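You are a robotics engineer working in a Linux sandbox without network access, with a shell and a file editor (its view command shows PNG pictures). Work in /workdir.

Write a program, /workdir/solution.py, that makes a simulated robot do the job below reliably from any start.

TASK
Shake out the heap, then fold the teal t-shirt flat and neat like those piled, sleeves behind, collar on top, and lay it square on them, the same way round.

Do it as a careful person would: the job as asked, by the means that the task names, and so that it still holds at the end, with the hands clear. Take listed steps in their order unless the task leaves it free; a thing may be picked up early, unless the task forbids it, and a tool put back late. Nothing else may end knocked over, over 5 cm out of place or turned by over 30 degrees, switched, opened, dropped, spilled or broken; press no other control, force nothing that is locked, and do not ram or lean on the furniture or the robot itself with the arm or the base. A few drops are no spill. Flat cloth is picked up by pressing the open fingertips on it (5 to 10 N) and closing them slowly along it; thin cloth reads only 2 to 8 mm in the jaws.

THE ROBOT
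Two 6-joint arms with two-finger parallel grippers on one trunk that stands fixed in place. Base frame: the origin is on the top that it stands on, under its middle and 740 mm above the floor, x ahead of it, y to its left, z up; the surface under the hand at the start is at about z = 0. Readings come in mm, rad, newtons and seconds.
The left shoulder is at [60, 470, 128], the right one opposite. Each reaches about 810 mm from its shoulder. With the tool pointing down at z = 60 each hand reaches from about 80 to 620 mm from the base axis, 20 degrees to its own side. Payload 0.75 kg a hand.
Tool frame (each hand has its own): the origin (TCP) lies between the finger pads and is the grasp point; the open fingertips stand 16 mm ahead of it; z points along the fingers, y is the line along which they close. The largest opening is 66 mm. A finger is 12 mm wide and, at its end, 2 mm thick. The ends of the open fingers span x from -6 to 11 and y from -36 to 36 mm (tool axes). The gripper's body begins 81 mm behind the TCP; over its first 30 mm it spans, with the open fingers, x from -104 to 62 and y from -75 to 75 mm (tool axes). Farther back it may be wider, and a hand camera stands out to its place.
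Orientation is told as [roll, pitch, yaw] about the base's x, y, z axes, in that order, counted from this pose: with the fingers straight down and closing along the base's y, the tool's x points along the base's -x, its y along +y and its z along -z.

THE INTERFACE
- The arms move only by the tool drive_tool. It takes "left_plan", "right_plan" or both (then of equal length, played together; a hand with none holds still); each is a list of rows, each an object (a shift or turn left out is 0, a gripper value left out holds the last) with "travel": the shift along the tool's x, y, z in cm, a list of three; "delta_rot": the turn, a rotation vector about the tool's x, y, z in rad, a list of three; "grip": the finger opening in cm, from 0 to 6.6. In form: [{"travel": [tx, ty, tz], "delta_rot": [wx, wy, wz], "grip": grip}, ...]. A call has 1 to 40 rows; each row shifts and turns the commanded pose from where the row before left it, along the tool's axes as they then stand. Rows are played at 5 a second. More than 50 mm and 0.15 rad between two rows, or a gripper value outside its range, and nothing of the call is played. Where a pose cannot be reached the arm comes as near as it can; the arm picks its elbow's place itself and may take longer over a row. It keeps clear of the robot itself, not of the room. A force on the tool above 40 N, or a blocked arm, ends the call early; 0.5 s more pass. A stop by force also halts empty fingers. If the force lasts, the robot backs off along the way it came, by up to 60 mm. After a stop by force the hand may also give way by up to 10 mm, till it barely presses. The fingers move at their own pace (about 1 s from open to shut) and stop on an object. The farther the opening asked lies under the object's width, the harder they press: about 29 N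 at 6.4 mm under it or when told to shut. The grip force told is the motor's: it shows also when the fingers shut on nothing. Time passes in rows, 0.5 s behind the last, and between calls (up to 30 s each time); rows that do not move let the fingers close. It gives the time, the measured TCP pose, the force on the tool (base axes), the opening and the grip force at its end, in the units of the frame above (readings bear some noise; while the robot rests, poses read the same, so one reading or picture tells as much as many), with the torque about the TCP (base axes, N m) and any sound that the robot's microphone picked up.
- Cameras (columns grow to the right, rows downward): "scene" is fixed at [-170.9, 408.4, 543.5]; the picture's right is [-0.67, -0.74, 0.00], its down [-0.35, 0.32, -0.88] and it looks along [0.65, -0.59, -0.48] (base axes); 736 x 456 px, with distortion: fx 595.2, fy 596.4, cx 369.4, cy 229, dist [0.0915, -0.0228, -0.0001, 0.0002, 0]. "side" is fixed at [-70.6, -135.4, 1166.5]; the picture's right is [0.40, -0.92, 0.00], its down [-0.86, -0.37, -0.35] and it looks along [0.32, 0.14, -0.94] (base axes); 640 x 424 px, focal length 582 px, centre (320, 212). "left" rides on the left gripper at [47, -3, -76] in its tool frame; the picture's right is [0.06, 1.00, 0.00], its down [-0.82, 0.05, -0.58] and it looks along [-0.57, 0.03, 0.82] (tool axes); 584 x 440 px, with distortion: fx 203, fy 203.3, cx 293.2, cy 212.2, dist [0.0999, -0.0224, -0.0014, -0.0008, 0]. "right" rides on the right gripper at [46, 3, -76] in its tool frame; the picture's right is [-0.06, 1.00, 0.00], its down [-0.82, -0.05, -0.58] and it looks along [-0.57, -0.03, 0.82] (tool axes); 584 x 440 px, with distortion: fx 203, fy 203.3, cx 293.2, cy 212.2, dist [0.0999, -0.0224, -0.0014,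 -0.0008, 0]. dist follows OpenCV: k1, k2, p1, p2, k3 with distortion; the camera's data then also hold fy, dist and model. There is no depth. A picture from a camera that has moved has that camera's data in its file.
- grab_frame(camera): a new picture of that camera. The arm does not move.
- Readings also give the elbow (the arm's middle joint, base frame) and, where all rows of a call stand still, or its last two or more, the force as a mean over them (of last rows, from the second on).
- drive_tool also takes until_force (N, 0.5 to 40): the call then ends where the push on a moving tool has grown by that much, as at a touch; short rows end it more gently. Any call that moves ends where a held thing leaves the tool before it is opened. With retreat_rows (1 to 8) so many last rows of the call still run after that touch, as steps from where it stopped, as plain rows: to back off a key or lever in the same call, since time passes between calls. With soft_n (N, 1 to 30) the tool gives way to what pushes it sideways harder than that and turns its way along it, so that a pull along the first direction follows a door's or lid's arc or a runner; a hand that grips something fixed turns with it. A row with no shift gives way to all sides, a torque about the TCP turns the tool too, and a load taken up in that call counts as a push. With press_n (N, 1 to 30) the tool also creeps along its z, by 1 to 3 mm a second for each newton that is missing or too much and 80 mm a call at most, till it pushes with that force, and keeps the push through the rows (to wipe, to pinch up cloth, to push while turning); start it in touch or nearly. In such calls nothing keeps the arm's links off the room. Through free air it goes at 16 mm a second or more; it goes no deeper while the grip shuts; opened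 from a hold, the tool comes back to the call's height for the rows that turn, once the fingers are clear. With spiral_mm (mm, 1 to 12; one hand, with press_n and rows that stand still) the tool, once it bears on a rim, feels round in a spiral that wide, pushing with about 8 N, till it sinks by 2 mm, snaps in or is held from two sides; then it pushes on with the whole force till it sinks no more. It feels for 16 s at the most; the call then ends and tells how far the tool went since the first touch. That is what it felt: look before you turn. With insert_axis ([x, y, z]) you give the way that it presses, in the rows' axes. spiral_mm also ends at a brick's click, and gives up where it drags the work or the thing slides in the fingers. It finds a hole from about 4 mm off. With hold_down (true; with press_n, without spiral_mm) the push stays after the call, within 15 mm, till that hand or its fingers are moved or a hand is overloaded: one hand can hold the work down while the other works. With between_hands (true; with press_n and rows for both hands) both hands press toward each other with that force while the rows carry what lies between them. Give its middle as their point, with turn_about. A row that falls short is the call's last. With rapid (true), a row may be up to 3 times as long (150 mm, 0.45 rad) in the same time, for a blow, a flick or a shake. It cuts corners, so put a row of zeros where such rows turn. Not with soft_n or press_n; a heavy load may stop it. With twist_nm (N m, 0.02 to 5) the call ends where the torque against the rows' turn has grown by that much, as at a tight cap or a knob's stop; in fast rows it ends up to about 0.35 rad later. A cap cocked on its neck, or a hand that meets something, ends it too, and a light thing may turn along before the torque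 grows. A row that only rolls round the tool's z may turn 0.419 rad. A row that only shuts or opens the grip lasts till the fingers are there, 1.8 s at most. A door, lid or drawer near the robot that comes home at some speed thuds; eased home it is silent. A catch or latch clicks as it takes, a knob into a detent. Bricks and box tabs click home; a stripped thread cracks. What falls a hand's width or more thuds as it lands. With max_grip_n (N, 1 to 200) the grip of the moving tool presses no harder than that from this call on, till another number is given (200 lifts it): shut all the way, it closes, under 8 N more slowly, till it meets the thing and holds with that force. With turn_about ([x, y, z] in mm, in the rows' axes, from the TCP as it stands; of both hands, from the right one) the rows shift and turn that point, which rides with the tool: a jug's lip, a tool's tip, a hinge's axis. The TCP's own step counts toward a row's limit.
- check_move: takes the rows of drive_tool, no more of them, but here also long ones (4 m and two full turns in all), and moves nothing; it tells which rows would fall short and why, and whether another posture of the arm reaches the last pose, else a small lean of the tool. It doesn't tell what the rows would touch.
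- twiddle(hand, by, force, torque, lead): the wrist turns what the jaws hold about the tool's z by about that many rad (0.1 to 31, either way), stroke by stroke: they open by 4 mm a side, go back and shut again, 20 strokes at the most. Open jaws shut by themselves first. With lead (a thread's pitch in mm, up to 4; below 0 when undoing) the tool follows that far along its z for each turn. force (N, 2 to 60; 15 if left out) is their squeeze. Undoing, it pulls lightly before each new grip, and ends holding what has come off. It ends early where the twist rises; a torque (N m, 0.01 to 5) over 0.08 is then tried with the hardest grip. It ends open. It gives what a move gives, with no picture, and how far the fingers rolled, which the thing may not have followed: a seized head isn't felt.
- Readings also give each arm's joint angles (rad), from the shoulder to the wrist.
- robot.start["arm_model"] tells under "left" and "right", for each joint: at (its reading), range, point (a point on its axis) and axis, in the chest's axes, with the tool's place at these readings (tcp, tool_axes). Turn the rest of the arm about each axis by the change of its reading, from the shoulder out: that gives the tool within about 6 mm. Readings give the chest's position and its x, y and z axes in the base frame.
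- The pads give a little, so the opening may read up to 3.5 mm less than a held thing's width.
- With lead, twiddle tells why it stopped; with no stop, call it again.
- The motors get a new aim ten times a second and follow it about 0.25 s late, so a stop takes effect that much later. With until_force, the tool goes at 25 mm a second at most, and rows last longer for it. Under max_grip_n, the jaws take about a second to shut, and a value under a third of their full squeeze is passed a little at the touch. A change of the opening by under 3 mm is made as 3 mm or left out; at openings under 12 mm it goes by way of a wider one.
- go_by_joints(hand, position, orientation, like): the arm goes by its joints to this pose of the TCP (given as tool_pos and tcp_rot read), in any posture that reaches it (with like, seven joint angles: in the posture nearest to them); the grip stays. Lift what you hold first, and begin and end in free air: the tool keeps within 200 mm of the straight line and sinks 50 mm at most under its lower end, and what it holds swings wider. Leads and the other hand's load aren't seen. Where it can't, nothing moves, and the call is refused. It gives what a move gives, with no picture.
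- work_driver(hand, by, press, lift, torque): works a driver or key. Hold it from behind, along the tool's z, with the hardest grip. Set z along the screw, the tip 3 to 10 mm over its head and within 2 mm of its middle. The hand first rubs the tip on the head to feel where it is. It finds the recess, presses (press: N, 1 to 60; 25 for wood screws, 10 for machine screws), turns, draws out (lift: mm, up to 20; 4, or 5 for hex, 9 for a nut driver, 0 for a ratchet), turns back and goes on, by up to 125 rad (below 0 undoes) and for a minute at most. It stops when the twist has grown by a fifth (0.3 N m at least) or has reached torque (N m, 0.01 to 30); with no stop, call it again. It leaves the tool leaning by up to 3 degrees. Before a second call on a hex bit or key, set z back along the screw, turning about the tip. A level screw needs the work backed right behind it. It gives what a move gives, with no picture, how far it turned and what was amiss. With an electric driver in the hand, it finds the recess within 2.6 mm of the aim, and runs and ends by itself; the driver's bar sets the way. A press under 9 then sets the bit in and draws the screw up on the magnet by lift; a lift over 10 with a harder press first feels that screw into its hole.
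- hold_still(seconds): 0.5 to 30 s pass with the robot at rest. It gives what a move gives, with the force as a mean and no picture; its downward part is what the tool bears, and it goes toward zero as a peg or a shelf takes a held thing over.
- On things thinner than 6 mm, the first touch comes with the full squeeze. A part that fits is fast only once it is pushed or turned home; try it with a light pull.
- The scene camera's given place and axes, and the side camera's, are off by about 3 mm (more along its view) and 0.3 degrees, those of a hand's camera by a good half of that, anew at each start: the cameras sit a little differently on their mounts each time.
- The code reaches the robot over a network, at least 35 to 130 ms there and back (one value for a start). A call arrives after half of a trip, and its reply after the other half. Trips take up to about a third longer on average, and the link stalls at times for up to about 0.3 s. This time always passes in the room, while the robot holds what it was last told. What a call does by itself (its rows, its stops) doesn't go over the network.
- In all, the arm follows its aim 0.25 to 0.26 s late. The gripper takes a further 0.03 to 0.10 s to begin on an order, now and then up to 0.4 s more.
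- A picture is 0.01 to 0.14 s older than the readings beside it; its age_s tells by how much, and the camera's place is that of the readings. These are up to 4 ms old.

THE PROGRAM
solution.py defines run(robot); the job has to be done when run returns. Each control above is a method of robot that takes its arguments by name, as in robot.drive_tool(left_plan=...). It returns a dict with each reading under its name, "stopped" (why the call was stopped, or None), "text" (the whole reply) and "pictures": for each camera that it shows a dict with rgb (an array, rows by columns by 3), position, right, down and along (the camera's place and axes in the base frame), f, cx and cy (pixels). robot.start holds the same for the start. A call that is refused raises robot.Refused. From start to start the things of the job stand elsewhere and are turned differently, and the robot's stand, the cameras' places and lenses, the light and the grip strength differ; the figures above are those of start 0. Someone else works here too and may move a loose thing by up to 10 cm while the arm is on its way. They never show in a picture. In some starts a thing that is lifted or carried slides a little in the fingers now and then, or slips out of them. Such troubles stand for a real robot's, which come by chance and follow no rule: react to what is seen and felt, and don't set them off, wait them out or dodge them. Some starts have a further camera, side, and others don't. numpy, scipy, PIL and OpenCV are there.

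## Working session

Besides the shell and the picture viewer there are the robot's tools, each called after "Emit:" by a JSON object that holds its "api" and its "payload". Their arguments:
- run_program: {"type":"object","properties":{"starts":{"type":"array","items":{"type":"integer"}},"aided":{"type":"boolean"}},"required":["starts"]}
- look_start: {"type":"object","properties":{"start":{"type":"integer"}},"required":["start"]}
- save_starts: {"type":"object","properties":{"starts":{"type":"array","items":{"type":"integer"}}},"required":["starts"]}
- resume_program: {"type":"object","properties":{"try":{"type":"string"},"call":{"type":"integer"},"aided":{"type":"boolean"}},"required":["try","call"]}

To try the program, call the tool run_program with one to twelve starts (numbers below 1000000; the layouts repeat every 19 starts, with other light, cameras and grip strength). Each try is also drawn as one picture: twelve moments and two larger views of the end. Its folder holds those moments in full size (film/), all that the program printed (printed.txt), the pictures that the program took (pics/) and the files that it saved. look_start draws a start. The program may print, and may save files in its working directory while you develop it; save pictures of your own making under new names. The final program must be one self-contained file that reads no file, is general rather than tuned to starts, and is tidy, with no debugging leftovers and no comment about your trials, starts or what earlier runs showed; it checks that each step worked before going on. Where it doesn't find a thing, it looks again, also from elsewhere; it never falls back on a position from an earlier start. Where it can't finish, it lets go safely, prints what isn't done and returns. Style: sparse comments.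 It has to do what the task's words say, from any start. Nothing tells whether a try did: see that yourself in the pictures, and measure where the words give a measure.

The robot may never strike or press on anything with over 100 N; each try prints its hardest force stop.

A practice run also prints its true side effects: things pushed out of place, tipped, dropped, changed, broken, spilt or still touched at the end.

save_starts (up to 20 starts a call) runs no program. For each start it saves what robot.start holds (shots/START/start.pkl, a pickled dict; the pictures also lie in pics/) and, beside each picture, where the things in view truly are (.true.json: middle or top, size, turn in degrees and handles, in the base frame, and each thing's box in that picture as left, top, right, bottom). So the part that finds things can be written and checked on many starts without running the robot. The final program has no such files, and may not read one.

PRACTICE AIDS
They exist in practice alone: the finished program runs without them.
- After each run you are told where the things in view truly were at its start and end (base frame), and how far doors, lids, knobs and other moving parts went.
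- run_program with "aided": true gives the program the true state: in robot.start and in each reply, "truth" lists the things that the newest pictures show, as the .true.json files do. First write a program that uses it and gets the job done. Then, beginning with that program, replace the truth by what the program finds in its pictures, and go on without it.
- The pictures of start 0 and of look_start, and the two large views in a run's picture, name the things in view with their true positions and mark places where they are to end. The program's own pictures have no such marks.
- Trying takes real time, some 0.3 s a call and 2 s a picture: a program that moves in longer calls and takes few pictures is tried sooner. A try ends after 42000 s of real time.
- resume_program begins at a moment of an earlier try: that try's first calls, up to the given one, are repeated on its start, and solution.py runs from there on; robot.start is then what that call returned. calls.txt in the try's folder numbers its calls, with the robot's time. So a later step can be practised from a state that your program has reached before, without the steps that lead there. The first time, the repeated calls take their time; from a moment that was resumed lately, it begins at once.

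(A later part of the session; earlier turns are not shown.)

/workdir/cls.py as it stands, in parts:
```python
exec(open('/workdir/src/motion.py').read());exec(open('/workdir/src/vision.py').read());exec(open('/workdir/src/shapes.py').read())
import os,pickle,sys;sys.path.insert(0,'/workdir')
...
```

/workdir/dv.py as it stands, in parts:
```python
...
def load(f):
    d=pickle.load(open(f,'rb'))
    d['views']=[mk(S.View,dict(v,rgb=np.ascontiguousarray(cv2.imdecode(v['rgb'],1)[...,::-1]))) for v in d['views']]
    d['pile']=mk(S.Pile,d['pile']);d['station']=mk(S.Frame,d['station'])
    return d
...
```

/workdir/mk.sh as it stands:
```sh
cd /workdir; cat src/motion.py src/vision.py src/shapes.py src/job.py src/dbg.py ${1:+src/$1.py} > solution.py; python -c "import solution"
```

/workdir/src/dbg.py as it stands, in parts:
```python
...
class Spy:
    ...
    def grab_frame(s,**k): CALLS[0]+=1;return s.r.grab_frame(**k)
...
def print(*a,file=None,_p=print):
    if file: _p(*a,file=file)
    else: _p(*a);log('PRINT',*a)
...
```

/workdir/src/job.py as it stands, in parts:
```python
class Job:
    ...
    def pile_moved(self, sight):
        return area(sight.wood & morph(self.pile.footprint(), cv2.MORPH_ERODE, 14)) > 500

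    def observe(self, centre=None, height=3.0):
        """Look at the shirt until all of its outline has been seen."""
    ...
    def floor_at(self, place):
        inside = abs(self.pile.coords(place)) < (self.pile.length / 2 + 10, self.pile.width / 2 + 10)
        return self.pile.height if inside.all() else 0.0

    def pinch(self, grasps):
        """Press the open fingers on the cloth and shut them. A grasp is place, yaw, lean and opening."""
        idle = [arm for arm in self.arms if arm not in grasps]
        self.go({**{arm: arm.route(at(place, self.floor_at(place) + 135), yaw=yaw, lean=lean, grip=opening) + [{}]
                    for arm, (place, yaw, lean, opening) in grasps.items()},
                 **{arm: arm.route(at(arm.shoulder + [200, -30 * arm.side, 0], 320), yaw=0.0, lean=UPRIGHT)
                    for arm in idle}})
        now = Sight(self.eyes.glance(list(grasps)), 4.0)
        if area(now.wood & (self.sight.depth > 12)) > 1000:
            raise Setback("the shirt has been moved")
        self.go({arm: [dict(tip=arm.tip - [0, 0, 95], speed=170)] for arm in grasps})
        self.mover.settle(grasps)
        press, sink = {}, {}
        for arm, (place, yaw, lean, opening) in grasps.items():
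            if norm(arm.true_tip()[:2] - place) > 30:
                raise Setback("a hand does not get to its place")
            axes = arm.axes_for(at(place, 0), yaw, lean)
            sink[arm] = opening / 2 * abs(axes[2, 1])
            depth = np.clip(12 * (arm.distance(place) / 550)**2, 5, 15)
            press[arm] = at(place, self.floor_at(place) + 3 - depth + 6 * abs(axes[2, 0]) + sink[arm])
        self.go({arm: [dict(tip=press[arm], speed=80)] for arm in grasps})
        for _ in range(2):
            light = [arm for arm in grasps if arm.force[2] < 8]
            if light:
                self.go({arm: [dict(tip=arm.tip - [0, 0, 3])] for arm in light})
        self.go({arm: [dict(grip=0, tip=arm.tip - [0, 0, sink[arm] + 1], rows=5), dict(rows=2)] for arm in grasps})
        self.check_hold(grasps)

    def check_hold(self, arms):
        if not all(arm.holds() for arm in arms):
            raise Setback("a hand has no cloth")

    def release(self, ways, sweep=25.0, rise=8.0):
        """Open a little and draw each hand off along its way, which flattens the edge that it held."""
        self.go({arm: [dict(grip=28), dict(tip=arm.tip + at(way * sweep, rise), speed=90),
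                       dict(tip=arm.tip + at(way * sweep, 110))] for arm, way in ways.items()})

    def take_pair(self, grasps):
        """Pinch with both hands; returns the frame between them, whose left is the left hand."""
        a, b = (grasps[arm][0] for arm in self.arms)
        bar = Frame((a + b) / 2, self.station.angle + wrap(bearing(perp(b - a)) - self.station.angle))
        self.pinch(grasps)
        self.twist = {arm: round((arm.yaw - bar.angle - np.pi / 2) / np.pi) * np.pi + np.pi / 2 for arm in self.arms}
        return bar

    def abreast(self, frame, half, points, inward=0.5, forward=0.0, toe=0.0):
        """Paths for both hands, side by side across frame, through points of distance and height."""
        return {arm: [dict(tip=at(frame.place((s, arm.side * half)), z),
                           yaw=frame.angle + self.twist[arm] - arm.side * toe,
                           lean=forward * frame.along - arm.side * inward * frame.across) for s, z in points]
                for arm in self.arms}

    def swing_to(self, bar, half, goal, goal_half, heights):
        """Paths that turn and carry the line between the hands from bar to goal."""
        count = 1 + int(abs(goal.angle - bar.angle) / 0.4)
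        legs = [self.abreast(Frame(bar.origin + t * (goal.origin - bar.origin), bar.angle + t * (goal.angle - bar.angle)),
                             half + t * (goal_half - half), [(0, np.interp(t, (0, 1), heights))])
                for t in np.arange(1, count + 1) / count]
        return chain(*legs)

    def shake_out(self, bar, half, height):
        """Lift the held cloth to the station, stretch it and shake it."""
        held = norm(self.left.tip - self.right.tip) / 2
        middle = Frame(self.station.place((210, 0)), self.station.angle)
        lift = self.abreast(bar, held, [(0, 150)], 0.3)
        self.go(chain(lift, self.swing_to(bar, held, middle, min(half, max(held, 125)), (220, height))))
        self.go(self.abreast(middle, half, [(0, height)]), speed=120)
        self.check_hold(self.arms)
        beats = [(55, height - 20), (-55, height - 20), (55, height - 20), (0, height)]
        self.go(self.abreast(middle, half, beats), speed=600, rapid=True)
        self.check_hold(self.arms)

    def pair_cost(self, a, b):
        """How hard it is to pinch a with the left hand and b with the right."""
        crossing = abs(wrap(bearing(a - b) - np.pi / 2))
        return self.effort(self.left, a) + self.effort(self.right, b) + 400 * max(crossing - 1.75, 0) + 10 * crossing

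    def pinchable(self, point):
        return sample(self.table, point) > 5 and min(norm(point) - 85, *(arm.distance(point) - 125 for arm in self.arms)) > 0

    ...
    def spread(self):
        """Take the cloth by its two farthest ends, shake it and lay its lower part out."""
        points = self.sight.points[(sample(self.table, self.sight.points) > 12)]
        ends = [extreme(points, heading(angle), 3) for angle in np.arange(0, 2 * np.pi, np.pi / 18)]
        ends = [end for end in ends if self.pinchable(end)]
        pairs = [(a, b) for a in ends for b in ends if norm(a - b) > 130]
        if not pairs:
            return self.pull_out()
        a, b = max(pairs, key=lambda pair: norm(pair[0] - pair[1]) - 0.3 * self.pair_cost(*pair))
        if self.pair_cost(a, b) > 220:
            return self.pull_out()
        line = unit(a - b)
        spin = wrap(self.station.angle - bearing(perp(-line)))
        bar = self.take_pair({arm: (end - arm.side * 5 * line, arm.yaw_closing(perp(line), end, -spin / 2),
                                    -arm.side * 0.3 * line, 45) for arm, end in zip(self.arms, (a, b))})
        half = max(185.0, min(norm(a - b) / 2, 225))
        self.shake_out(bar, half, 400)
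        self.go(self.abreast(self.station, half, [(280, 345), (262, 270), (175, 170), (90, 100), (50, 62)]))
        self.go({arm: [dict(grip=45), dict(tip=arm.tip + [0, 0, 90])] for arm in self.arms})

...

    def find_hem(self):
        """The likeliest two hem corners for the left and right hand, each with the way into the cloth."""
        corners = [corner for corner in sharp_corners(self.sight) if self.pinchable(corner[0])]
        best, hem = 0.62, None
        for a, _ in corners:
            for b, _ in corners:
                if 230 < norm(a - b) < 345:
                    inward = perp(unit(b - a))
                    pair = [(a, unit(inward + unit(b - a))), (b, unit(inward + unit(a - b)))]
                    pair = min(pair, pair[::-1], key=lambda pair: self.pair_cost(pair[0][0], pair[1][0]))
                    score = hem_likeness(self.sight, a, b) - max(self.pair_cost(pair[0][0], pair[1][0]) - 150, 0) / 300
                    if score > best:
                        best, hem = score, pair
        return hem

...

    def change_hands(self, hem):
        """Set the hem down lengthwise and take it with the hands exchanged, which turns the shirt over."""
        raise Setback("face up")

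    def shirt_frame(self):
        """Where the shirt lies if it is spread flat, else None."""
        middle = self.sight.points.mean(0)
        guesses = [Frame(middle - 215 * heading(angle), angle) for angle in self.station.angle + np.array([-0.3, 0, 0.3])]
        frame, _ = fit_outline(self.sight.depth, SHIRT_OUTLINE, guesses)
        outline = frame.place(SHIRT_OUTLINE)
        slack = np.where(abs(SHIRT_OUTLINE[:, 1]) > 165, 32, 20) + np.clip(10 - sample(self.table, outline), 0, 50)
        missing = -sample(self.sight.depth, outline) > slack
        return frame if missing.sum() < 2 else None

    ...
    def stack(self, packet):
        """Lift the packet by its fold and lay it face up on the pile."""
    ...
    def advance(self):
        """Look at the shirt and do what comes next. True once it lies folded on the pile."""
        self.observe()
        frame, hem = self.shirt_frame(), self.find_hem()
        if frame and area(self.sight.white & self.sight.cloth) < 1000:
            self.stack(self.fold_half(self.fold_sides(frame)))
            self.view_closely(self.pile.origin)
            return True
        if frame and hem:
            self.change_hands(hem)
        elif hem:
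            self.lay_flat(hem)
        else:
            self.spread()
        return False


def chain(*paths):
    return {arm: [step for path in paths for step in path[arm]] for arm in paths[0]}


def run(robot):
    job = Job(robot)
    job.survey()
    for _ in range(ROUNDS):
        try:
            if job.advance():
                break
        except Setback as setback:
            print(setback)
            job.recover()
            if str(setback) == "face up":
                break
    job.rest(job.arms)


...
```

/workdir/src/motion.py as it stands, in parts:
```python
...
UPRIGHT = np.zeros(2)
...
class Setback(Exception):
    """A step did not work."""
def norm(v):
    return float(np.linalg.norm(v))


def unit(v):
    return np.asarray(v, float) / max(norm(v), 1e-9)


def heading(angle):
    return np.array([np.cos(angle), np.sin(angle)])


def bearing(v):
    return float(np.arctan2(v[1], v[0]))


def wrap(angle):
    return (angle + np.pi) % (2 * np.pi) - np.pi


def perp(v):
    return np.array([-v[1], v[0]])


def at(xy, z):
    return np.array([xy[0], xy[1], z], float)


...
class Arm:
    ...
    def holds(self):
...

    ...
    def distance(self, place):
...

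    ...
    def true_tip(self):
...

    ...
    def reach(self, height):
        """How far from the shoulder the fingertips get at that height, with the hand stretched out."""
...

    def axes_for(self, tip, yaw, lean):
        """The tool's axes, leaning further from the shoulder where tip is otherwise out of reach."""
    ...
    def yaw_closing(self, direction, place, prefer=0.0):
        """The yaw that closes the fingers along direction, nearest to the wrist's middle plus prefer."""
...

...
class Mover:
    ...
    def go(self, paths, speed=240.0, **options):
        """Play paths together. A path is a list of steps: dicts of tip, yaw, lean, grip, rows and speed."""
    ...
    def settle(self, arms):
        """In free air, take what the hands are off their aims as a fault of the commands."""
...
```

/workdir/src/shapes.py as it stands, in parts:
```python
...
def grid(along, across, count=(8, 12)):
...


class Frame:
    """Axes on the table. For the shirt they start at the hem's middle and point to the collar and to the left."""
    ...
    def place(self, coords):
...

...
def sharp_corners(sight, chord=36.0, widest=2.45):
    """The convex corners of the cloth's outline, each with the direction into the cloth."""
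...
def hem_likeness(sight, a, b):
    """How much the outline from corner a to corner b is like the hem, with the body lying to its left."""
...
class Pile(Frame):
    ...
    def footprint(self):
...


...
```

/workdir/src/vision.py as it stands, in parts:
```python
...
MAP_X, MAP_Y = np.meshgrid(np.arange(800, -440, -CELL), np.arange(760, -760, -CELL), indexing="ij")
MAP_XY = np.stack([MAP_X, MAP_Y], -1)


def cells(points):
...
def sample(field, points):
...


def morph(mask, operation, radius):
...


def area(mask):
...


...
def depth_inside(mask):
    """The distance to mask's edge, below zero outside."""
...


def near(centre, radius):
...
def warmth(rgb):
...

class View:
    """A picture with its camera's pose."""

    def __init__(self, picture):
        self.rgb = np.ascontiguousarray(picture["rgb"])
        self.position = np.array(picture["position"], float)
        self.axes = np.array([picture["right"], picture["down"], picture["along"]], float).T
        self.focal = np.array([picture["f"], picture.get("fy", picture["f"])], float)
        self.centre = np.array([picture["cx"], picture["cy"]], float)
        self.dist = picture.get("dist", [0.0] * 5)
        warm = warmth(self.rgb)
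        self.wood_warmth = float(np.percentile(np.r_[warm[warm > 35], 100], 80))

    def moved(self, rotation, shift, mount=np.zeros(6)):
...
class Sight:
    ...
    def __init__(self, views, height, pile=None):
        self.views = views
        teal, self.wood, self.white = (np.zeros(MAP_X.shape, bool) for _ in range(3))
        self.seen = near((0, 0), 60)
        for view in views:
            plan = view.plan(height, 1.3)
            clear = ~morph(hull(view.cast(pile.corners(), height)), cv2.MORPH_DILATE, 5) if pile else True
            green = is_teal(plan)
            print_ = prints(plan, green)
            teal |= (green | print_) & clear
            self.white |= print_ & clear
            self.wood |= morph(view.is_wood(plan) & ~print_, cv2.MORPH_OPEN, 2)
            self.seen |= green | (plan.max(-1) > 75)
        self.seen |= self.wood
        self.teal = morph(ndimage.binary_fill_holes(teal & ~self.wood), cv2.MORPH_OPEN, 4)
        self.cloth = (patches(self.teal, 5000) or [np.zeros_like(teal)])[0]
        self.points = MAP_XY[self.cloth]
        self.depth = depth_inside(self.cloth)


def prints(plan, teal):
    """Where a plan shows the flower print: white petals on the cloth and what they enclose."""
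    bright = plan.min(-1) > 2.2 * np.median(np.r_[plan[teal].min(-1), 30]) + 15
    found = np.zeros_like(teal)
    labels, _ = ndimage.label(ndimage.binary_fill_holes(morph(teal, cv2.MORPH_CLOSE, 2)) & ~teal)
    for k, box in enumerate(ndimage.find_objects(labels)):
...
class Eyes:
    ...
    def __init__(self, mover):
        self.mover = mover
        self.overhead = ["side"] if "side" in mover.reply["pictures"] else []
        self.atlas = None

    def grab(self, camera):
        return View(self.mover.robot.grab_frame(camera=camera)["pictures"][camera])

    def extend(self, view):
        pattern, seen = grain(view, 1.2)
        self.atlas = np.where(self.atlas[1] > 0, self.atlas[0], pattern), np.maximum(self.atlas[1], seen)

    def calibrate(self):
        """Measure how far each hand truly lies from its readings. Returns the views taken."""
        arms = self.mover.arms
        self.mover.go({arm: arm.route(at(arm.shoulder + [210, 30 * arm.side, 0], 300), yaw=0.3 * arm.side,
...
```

View /workdir/v/a.png

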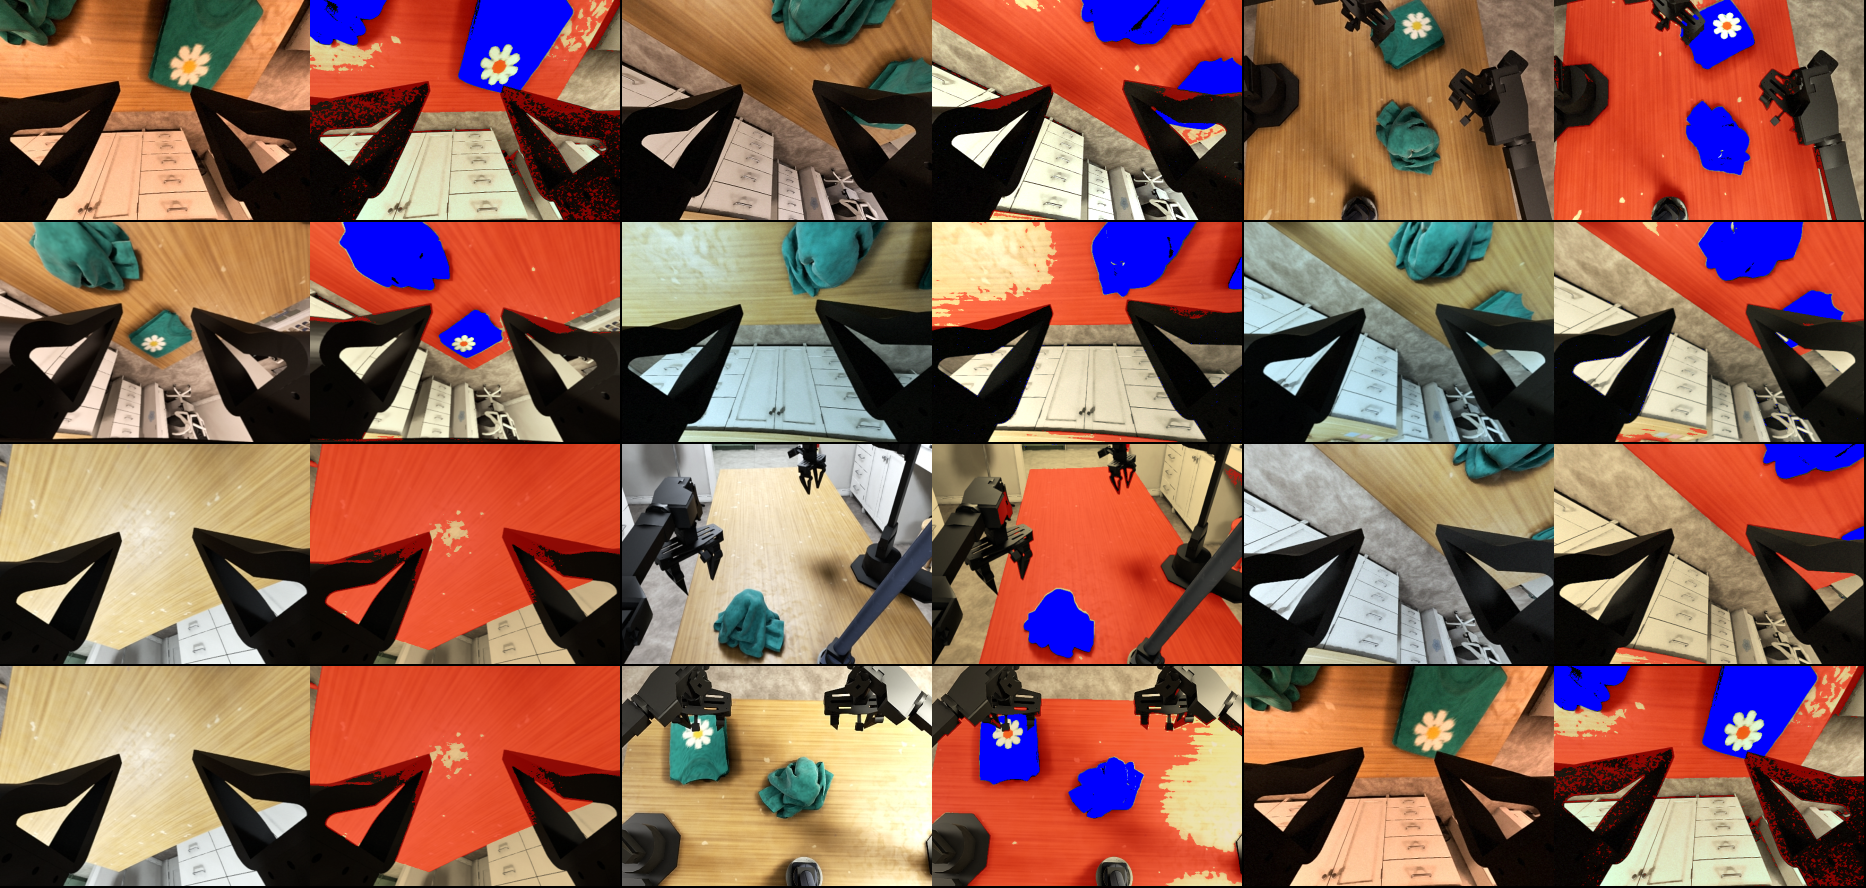

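```bash
cd /workdir && grep -B6 -A3 "left the tool" runs/015_start12/log.txt | cut -c1-230 | head -14; python - <<'EOF'
import json,glob,numpy as np
for k in range(19):
    for f in sorted(glob.glob(f'shots/{k}/pics/*.true.json')):
        d=json.load(open(f));d=d if isinstance(d,list) else d.get('things',d)
        t=[x for x in d if x.get('name')=='teal t-shirt'] if isinstance(d,list) else None
        if t:
            c=[v for kk,v in t[0].items() if 'corner' in kk]
            if c: c=np.array(c[0]);v=c[2]-c[3];print(k,round(np.degrees(np.arctan2(v[1],v[0]))),end='; ');break
EOF
python - <<'EOF'
s=open('/workdir/src/vision.py').read()
s=s.replace('''class View:
    """A picture with its camera's pose."""

    def __init__(self, picture):
        self.rgb = np.ascontiguousarray(picture["rgb"])
''','''def wood_colour(rgb):
    """The median colour of the warmest part of a picture, or None if it shows little wood."""
    pixels = rgb[::3, ::3].reshape(-1, 3).astype(float)
    pixels = pixels[(warmth(pixels) > 35) & (pixels.max(1) < 250)]
    if len(pixels) < 1500:
        return None
    share = warmth(pixels) / pixels[:, 0]
    return np.median(pixels[share >= np.median(share)], axis=0)


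class View:
    """A picture with its camera's pose."""

    def __init__(self, picture, gains=1.0):
        self.rgb = np.clip(picture["rgb"] * gains, 0, 255).astype(np.uint8)
''')
s=s.replace('''        self.atlas = None

    def grab(self, camera):
        return View(self.mover.robot.grab_frame(camera=camera)["pictures"][camera])
''','''        self.atlas = None
        self.casts = {}

    def grab(self, camera):
        """A new view, with the camera's colour cast taken out by the colour of the table."""
        picture = self.mover.robot.grab_frame(camera=camera)["pictures"][camera]
        colours = self.casts.setdefault(camera, [])
        colour = wood_colour(picture["rgb"])
        if colour is not None:
            colours.append(colour)
        return View(picture, WOOD / np.median(colours or [WOOD], axis=0))
''')
s=s.replace('''MAP_XY = np.stack([MAP_X, MAP_Y], -1)
''','''MAP_XY = np.stack([MAP_X, MAP_Y], -1)
WOOD = np.array([170.0, 131.0, 75.0])
''')
open('/workdir/src/vision.py','w').write(s)

s=open('/workdir/src/job.py').read()
s=s.replace('''        return area(sight.wood & morph(self.pile.footprint(), cv2.MORPH_ERODE, 14)) > 500
''','''        plain = morph(self.pile.footprint(), cv2.MORPH_ERODE, 14) & ~near(self.pile.flower, 75)
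        return area(sight.wood & plain) > 400
''')
a=s.index("        self.go({arm: [dict(tip=arm.tip - [0, 0, 95], speed=170)]");b=s.index("    def check_hold")
s=s[:a]+'''        for attempt in range(3):
            empty = [arm for arm in grasps if not arm.holds()]
            if not empty:
                return
            if attempt:
                self.go({arm: [dict(grip=grasps[arm][3], tip=at(arm.tip, self.floor_at(arm.tip[:2]) + 60))] for arm in empty})
            self.press_and_shut({arm: self.sight.inward(grasps[arm][0], 5 * attempt) for arm in empty}, 9 + 2 * attempt)
        self.check_hold(grasps)

    def press_and_shut(self, spots, force):
        self.go({arm: [dict(tip=at(spot, self.floor_at(spot) + 40), speed=170)] for arm, spot in spots.items()})
        self.mover.settle(spots)
        touch, sink, give = {}, {}, {}
        for arm, spot in spots.items():
            if norm(arm.true_tip()[:2] - spot) > 30:
                raise Setback("a hand does not get to its place")
            axes = arm.axes_for(at(spot, 0), arm.yaw, arm.lean)
            sink[arm] = arm.grip / 2 * abs(axes[2, 1])
            # The arm gives way the more, the farther it reaches.
            give[arm] = np.clip(3 * (arm.distance(spot) / 400)**2, 1.3, 6)
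            touch[arm] = at(spot, self.floor_at(spot) + 6 - 2 * give[arm] + 6 * abs(axes[2, 0]) + sink[arm])
        self.go({arm: [dict(tip=touch[arm], speed=80)] for arm in spots})
        for _ in range(7):
            light = [arm for arm in spots if arm.force[2] < force]
            if not light:
                break
            self.go({arm: [dict(tip=arm.tip - [0, 0, give[arm]])] for arm in light})
        self.go({arm: [dict(grip=0, tip=arm.tip - [0, 0, sink[arm]], rows=5), dict(rows=2)] for arm in spots})

'''+s[b:]
s=s.replace("(end - arm.side * 5 * line,","(end - arm.side * 7 * line,")
a=s.index("    def find_hem");b=s.index("    def shirt_frame")
s=s[:a]+'''    def find_hem(self, left_toward=None):
        """The likeliest two hem corners for the left and right hand, each with the way into the cloth."""
        corners = [corner for corner, _ in sharp_corners(self.sight) if self.pinchable(corner)]
        best, hem = 0.62, None
        for a in corners:
            for b in corners:
                if not 230 < norm(a - b) < 345:
                    continue
                inward = perp(unit(b - a))
                pair = [(a, unit(inward + unit(b - a))), (b, unit(inward + unit(a - b)))]
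                if left_toward is None:
                    swap = self.pair_cost(b, a) < self.pair_cost(a, b)
                else:
                    swap = (b - a) @ left_toward > 0
                pair = pair[::-1] if swap else pair
                score = hem_likeness(self.sight, a, b) - max(self.pair_cost(pair[0][0], pair[1][0]) - 150, 0) / 300
                if score > best:
                    best, hem = score, pair
        return hem

    def lay_flat(self, hem, frame, far=424.0):
        """Take the hem's corners, shake the shirt and lay it out in frame, its collar at far."""
        half = 143.0
        spin = wrap((self.station.angle + frame.angle) / 2 - bearing(perp(hem[1][0] - hem[0][0])))
        bar = self.take_pair({arm: (corner + 8 * way, arm.yaw_closing(way, corner, -spin / 2), UPRIGHT, 45)
                              for arm, (corner, way) in zip(self.arms, hem)})
        middle = self.shake_out(bar, half, 485)
        while any(arm.distance(frame.place((far, half * arm.side))) > arm.reach(445) for arm in self.arms):
            far -= 5
        self.go(chain(self.swing_to(middle, half, Frame(frame.place((far, 0)), frame.angle), half, (485, 445)),
                      self.abreast(frame, half, [(min(far, 394), 380), (min(far, 324), 290)]),
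                      self.abreast(frame, half, [(178, 150)], 0.45, 0.3, 0.2),
                      self.abreast(frame, half, [(66, 60), (22, 24), (12, 15)], 0.42, 0.42, 0.7)))
        self.check_hold(self.arms)
        self.release({arm: unit(arm.side * frame.across - frame.along) for arm in self.arms}, 25, 18)

    def turn_over(self, hem):
        """Set the hem down lengthwise and take it again with the hands exchanged."""
        away = -np.sign(self.pile.origin[1])
        clear = depth_inside(~self.pile.footprint())
        frames = [Frame((280, away * y), away * np.pi / 2) for y in range(0, 121, 20)]
        frame = max(frames, key=lambda frame: min(sample(clear, frame.place(grid((0, 0), (-160, 160)))).min(), 45))
        self.lay_flat(hem, frame, 190)
        self.observe(frame.place((80, 0)))
        hem = self.find_hem(-frame.across)
        if not hem:
            raise Setback("the hem is not seen")
        self.lay_flat(hem, self.station)

'''+s[b:]
s=s.replace('''        self.go(self.abreast(middle, half, beats), speed=600, rapid=True)
        self.check_hold(self.arms)
''','''        self.go(self.abreast(middle, half, beats), speed=600, rapid=True)
        self.check_hold(self.arms)
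        return middle
''')
s=s.replace('''            self.change_hands(hem)
        elif hem:
            self.lay_flat(hem)
''','''            self.turn_over(hem)
        elif hem:
            self.lay_flat(hem, self.station)
''')
s=s.replace('''            if str(setback) == "face up":
                break
''','')
open('/workdir/src/job.py','w').write(s)

s=open('/workdir/src/vision.py').read()
s=s.replace('''        self.depth = depth_inside(self.cloth)

''','''        self.depth = depth_inside(self.cloth)

    def inward(self, place, distance):
        """The point that lies so much deeper in the cloth than place."""
        ring = np.array([heading(angle) for angle in np.arange(8) * np.pi / 4])
        return place + distance * unit(sample(self.depth, place + 12 * ring) @ ring)

''')
open('/workdir/src/vision.py','w').write(s)
s=open('/workdir/src/dbg.py').read()
s=s.replace('change_hands','turn_over')
open('/workdir/src/dbg.py','w').write(s)
EOF
./mk.sh
```

```text
  go 38 t62 real 121  | l [188.  46. 135.] e [ 0. -4.  1.] F [ 1. -0.  4.] o 45.1 | r [377. -93. 135.] e [0. 5. 1.] F [-13. -12.  -4.] o 45.1
  reg - 19(15,7.0)
  go 42 t64 real 125  | l [188.  46.  40.] e [ 1. -6.  4.] F [-0. -3.  5.] o 45.1 | r [377. -93.  40.] e [3. 6. 7.] F [2. 2. 5.] o 45.1
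  go 43 t65 real 129  | l [188.  46.  -3.] e [1. 0. 5.] F [ 0. -3.  5.] o 45.1 | r [377. -93.  -5.] e [ 1.  3. 12.] F [ 6.  4. 15.] o 46.0
  go 44 t66 real 132  | l [188.  46.  -6.] e [ 1. -0.  6.] F [-1.  0. 10.] o 44.7
  go 45 t69 real 146  | l [188.  46.  -7.] e [-3. -3.  7.] F [-2. -1.  5.] o 1.3 | r [377. -93.  -6.] e [-0. -1. 13.] F [-3. -5. 20.] o 2.2
  go 46 t71 real 166 stopped in row 8 (left hand): the held thing left the tool; the commanded pose is now the  | l [204.  26. 234.] e [0. 0. 0.] F [ 1. -6.  4.] o 0.0 | r [ 352. -161.  241.] e [0. 0. 0.] F [-2. -1. -2.] o 2.0
  SETBACK spread stopped in row 8 (left hand): the held thing left the tool
PRINT stopped in row 8 (left hand): the held thing left the tool
> recover call 46 []
  go 47 t73 real 174  | l [204.  26. 234.] e [ 0. -1. -5.] F [  4. -15.   5.] o 40.0
  go 48 t73 real 178  | l [204.  26. 234.] e [ 0. -1. -5.] F [  2. -15.   6.] o 40.0
0 -172; 1 -165; 2 -148; 3 -169; 4 35; 5 -98; 6 -166; 7 -158; 8 -177; 9 -54; 10 -137; 11 -116; 12 -98; 13 -161; 14 -121; 15 -65; 16 -176; 17 -179; 18 171; 
```

Emit:
{"api": "run_program", "payload": {"starts": [0,1,3,4,5,6,9,10,11,13,14,15]}}

```text
start 0: the program ran to its end; ended at 175 s after 118 calls; force stops 0; side effects: none; picture: runs/016_start0/film.png
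truly, at the start (base frame, mm): teal t-shirt middle [247.0, 31.0, 32.0], its own corners (two of the hem, then the upper outer ends) [[301.0, -27.0, 1.0], [249.0, 23.0, 1.0], [292.0, 132.0, 1.0], [223.0, -60.0, 1.0]], the middle of its top edge [212.0, 110.0, 5.0], 21% lying open; folded teal t-shirt middle [506.0, 256.0, 31.0], turned 69.0 degrees; folded teal t-shirt middle [508.0, 253.0, 10.0], turned 67.0 degrees
truly, at the end (base frame, mm): teal t-shirt middle [206.0, -34.0, 8.0], its own corners (two of the hem, then the upper outer ends) [[317.0, -28.0, 18.0], [170.0, 232.0, 12.0], [362.0, 33.0, 4.0], [48.0, -230.0, 7.0]], the middle of its top edge [268.0, -185.0, 3.0], 61% lying open; folded teal t-shirt middle [506.0, 256.0, 31.0], turned 69.0 degrees; folded teal t-shirt middle [508.0, 253.0, 10.0], turned 67.0 degrees

start 1: the program ran to its end; ended at 179 s after 111 calls; force stops 0; side effects: none; picture: runs/016_start1/film.png
truly, at the start (base frame, mm): teal t-shirt middle [254.0, -69.0, 32.0], its own corners (two of the hem, then the upper outer ends) [[315.0, -119.0, 1.0], [256.0, -76.0, 1.0], [284.0, 37.0, 1.0], [242.0, -163.0, 1.0]], the middle of its top edge [207.0, 4.0, 5.0], 20% lying open; folded teal t-shirt middle [520.0, 136.0, 31.0], turned 43.0 degrees; folded teal t-shirt middle [521.0, 134.0, 10.0], turned 41.0 degrees
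truly, at the end (base frame, mm): teal t-shirt middle [148.0, -104.0, 12.0], its own corners (two of the hem, then the upper outer ends) [[321.0, -73.0, 6.0], [236.0, 149.0, 2.0], [253.0, -117.0, 6.0], [77.0, -307.0, 1.0]], the middle of its top edge [51.0, -231.0, 3.0], 53% lying open

start 3: the program ran to its end; ended at 120 s after 79 calls; force stops 0; side effects: none; picture: runs/016_start3/film.png
truly, at the start (base frame, mm): teal t-shirt middle [241.0, -95.0, 32.0], its own corners (two of the hem, then the upper outer ends) [[298.0, -150.0, 1.0], [243.0, -103.0, 1.0], [279.0, 8.0, 1.0], [222.0, -188.0, 1.0]], the middle of its top edge [200.0, -19.0, 5.0], 21% lying open
truly, at the end (base frame, mm): teal t-shirt middle [208.0, -154.0, 7.0], its own corners (two of the hem, then the upper outer ends) [[22.0, -127.0, 25.0], [205.0, 41.0, 22.0], [435.0, -123.0, 13.0], [190.0, -345.0, 19.0]], the middle of its top edge [330.0, -291.0, 5.0], 76% lying open
an arm would touch the robot
an arm would touch the robot

start 4: the program ran to its end; ended at 171 s after 103 calls; force stops 0; side effects: none; picture: runs/016_start4/film.png
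truly, at the start (base frame, mm): teal t-shirt middle [248.0, -155.0, 32.0], its own corners (two of the hem, then the upper outer ends) [[174.0, -127.0, 1.0], [244.0, -149.0, 1.0], [254.0, -265.0, 1.0], [229.0, -62.0, 1.0]], the middle of its top edge [316.0, -209.0, 5.0], 20% lying open; folded teal t-shirt middle [301.0, -481.0, 31.0], turned -92.0 degrees; folded teal t-shirt middle [299.0, -481.0, 10.0], turned -95.0 degrees
truly, at the end (base frame, mm): teal t-shirt middle [246.0, -1.0, 6.0], its own corners (two of the hem, then the upper outer ends) [[83.0, 145.0, 14.0], [170.0, -156.0, 9.0], [378.0, -124.0, 22.0], [339.0, 190.0, 26.0]], the middle of its top edge [427.0, 15.0, 2.0], 78% lying open; folded teal t-shirt middle [301.0, -481.0, 31.0], turned -92.0 degrees; folded teal t-shirt middle [299.0, -481.0, 10.0], turned -95.0 degrees
the shirt has been moved

start 5: the program ran to its end; ended at 111 s after 80 calls; force stops 0; side effects: none; picture: runs/016_start5/film.png
truly, at the start (base frame, mm): teal t-shirt middle [288.0, -16.0, 32.0], its own corners (two of the hem, then the upper outer ends) [[359.0, 21.0, 1.0], [296.0, -16.0, 1.0], [203.0, 54.0, 1.0], [369.0, -64.0, 1.0]], the middle of its top edge [202.0, -29.0, 5.0], 21% lying open; folded teal t-shirt middle [273.0, 273.0, 31.0], turned 104.0 degrees; folded teal t-shirt middle [274.0, 264.0, 10.0], turned 102.0 degrees
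truly, at the end (base frame, mm): teal t-shirt middle [221.0, -22.0, 10.0], its own corners (two of the hem, then the upper outer ends) [[283.0, -175.0, 2.0], [318.0, 130.0, 1.0], [120.0, 183.0, 16.0], [95.0, -214.0, 14.0]], the middle of its top edge [193.0, 15.0, 2.0], 56% lying open; folded teal t-shirt middle [273.0, 273.0, 31.0], turned 104.0 degrees; folded teal t-shirt middle [274.0, 264.0, 10.0], turned 102.0 degrees
the shirt has been moved
the shirt has been moved
the shirt has been moved

start 6: the program ran to its end; ended at 222 s after 178 calls; force stops 0; side effects: daisy tee is still touched; picture: runs/016_start6/film.png
truly, at the start (base frame, mm): teal t-shirt middle [168.0, -85.0, 32.0], its own corners (two of the hem, then the upper outer ends) [[228.0, -137.0, 1.0], [171.0, -93.0, 1.0], [201.0, 20.0, 1.0], [154.0, -179.0, 1.0]], the middle of its top edge [124.0, -11.0, 5.0], 21% lying open; folded teal t-shirt middle [308.0, 139.0, 31.0], turned 28.0 degrees; folded teal t-shirt middle [306.0, 134.0, 10.0], turned 25.0 degrees
truly, at the end (base frame, mm): teal t-shirt middle [296.0, -234.0, 16.0], its own corners (two of the hem, then the upper outer ends) [[216.0, -338.0, 2.0], [401.0, -119.0, 2.0], [453.0, -80.0, 9.0], [128.0, -380.0, 29.0]], the middle of its top edge [256.0, -186.0, 2.0], 34% lying open; folded teal t-shirt middle [314.0, 144.0, 31.0], turned 27.0 degrees
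a hand has no cloth
a hand has no cloth

start 9: the program ran to its end; ended at 181 s after 113 calls; force stops 0; side effects: none; picture: runs/016_start9/film.png
truly, at the start (base frame, mm): teal t-shirt middle [280.0, 44.0, 32.0], its own corners (two of the hem, then the upper outer ends) [[307.0, 118.0, 1.0], [286.0, 49.0, 1.0], [170.0, 37.0, 1.0], [372.0, 64.0, 1.0]], the middle of its top edge [226.0, -24.0, 5.0], 20% lying open; folded teal t-shirt middle [50.0, 224.0, 31.0], turned 145.0 degrees; folded teal t-shirt middle [57.0, 218.0, 10.0], turned 143.0 degrees
truly, at the end (base frame, mm): teal t-shirt middle [282.0, -51.0, 5.0], its own corners (two of the hem, then the upper outer ends) [[140.0, 80.0, 7.0], [123.0, -212.0, 10.0], [406.0, -261.0, 13.0], [351.0, 121.0, 27.0]], the middle of its top edge [472.0, -17.0, 2.0], 85% lying open; folded teal t-shirt middle [41.0, 229.0, 31.0], turned 134.0 degrees; folded teal t-shirt middle [46.0, 226.0, 10.0], turned 138.0 degrees

start 10: the program ran to its end; ended at 163 s after 103 calls; force stops 0; side effects: none; picture: runs/016_start10/film.png
truly, at the start (base frame, mm): teal t-shirt middle [248.0, 14.0, 32.0], its own corners (two of the hem, then the upper outer ends) [[325.0, -2.0, 1.0], [253.0, 8.0, 1.0], [225.0, 122.0, 1.0], [282.0, -74.0, 1.0]], the middle of its top edge [172.0, 57.0, 5.0], 20% lying open; folded teal t-shirt middle [359.0, 337.0, 31.0], turned 98.0 degrees; folded teal t-shirt middle [359.0, 329.0, 10.0], turned 95.0 degrees
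truly, at the end (base frame, mm): teal t-shirt middle [244.0, -43.0, 6.0], its own corners (two of the hem, then the upper outer ends) [[127.0, -172.0, 19.0], [112.0, 117.0, 17.0], [360.0, 153.0, 15.0], [336.0, -193.0, 15.0]], the middle of its top edge [437.0, -67.0, 6.0], 81% lying open; folded teal t-shirt middle [359.0, 337.0, 31.0], turned 98.0 degrees; folded teal t-shirt middle [359.0, 329.0, 10.0], turned 95.0 degrees

start 11: the program ran to its end; ended at 111 s after 80 calls; force stops 0; side effects: none; picture: runs/016_start11/film.png
truly, at the start (base frame, mm): teal t-shirt middle [275.0, 33.0, 32.0], its own corners (two of the hem, then the upper outer ends) [[353.0, 46.0, 1.0], [282.0, 30.0, 1.0], [216.0, 127.0, 1.0], [337.0, -38.0, 1.0]], the middle of its top edge [189.0, 48.0, 5.0], 20% lying open; folded teal t-shirt middle [368.0, 384.0, 31.0], turned 110.0 degrees; folded teal t-shirt middle [370.0, 380.0, 10.0], turned 108.0 degrees
truly, at the end (base frame, mm): teal t-shirt middle [247.0, -1.0, 12.0], its own corners (two of the hem, then the upper outer ends) [[355.0, -133.0, 2.0], [344.0, 150.0, 2.0], [134.0, 189.0, 9.0], [153.0, -212.0, 14.0]], the middle of its top edge [204.0, 24.0, 2.0], 54% lying open; folded teal t-shirt middle [368.0, 384.0, 31.0], turned 110.0 degrees; folded teal t-shirt middle [370.0, 380.0, 10.0], turned 108.0 degrees
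the shirt has been moved
the shirt has been moved
the shirt has been moved

start 13: the program ran to its end; ended at 181 s after 122 calls; force stops 0; side effects: none; picture: runs/016_start13/film.png
truly, at the start (base frame, mm): teal t-shirt middle [150.0, -70.0, 32.0], its own corners (two of the hem, then the upper outer ends) [[215.0, -116.0, 1.0], [153.0, -78.0, 1.0], [173.0, 37.0, 1.0], [145.0, -165.0, 1.0]], the middle of its top edge [99.0, -1.0, 5.0], 20% lying open
truly, at the end (base frame, mm): teal t-shirt middle [181.0, -127.0, 6.0], its own corners (two of the hem, then the upper outer ends) [[-8.0, -146.0, 19.0], [210.0, 53.0, 8.0], [396.0, -25.0, 6.0], [169.0, -312.0, 14.0]], the middle of its top edge [322.0, -251.0, 10.0], 75% lying open
stopped in row 3 (left hand): the held thing left the tool
a hand has no cloth

start 14: the program ran to its end; ended at 119 s after 79 calls; force stops 0; side effects: none; picture: runs/016_start14/film.png
truly, at the start (base frame, mm): teal t-shirt middle [254.0, 26.0, 32.0], its own corners (two of the hem, then the upper outer ends) [[333.0, 31.0, 1.0], [261.0, 22.0, 1.0], [204.0, 124.0, 1.0], [310.0, -51.0, 1.0]], the middle of its top edge [170.0, 47.0, 5.0], 21% lying open; folded teal t-shirt middle [344.0, 372.0, 31.0], turned 74.0 degrees; folded teal t-shirt middle [346.0, 369.0, 10.0], turned 71.0 degrees
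truly, at the end (base frame, mm): teal t-shirt middle [235.0, -60.0, 6.0], its own corners (two of the hem, then the upper outer ends) [[131.0, -187.0, 21.0], [131.0, 106.0, 11.0], [342.0, 154.0, 9.0], [301.0, -288.0, 10.0]], the middle of its top edge [417.0, -66.0, 8.0], 78% lying open; folded teal t-shirt middle [344.0, 372.0, 31.0], turned 74.0 degrees; folded teal t-shirt middle [346.0, 369.0, 10.0], turned 71.0 degrees
an arm would touch the robot
an arm would touch the robot

start 15: the program ran to its end; ended at 80 s after 55 calls; force stops 0; side effects: none; picture: runs/016_start15/film.png
truly, at the start (base frame, mm): teal t-shirt middle [223.0, 113.0, 32.0], its own corners (two of the hem, then the upper outer ends) [[263.0, 182.0, 1.0], [230.0, 117.0, 1.0], [114.0, 126.0, 1.0], [318.0, 117.0, 1.0]], the middle of its top edge [158.0, 56.0, 5.0], 21% lying open
truly, at the end (base frame, mm): teal t-shirt middle [223.0, 113.0, 32.0], its own corners (two of the hem, then the upper outer ends) [[263.0, 182.0, 1.0], [230.0, 117.0, 1.0], [114.0, 126.0, 1.0], [318.0, 117.0, 1.0]], the middle of its top edge [158.0, 56.0, 5.0], 21% lying open
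an arm would touch the robot
an arm would touch the robot
an arm would touch the robot
an arm would touch the robot
```

```bash
cd /workdir && python dv.py 8 0.85 290 '016_start[014569]/*look' '016_start1[0134]/*look' '016_start3/*look' && python -c "
import cv2;print(cv2.imread('v/a.png').shape)"
```

```text
(1488, 1984, 3)
```

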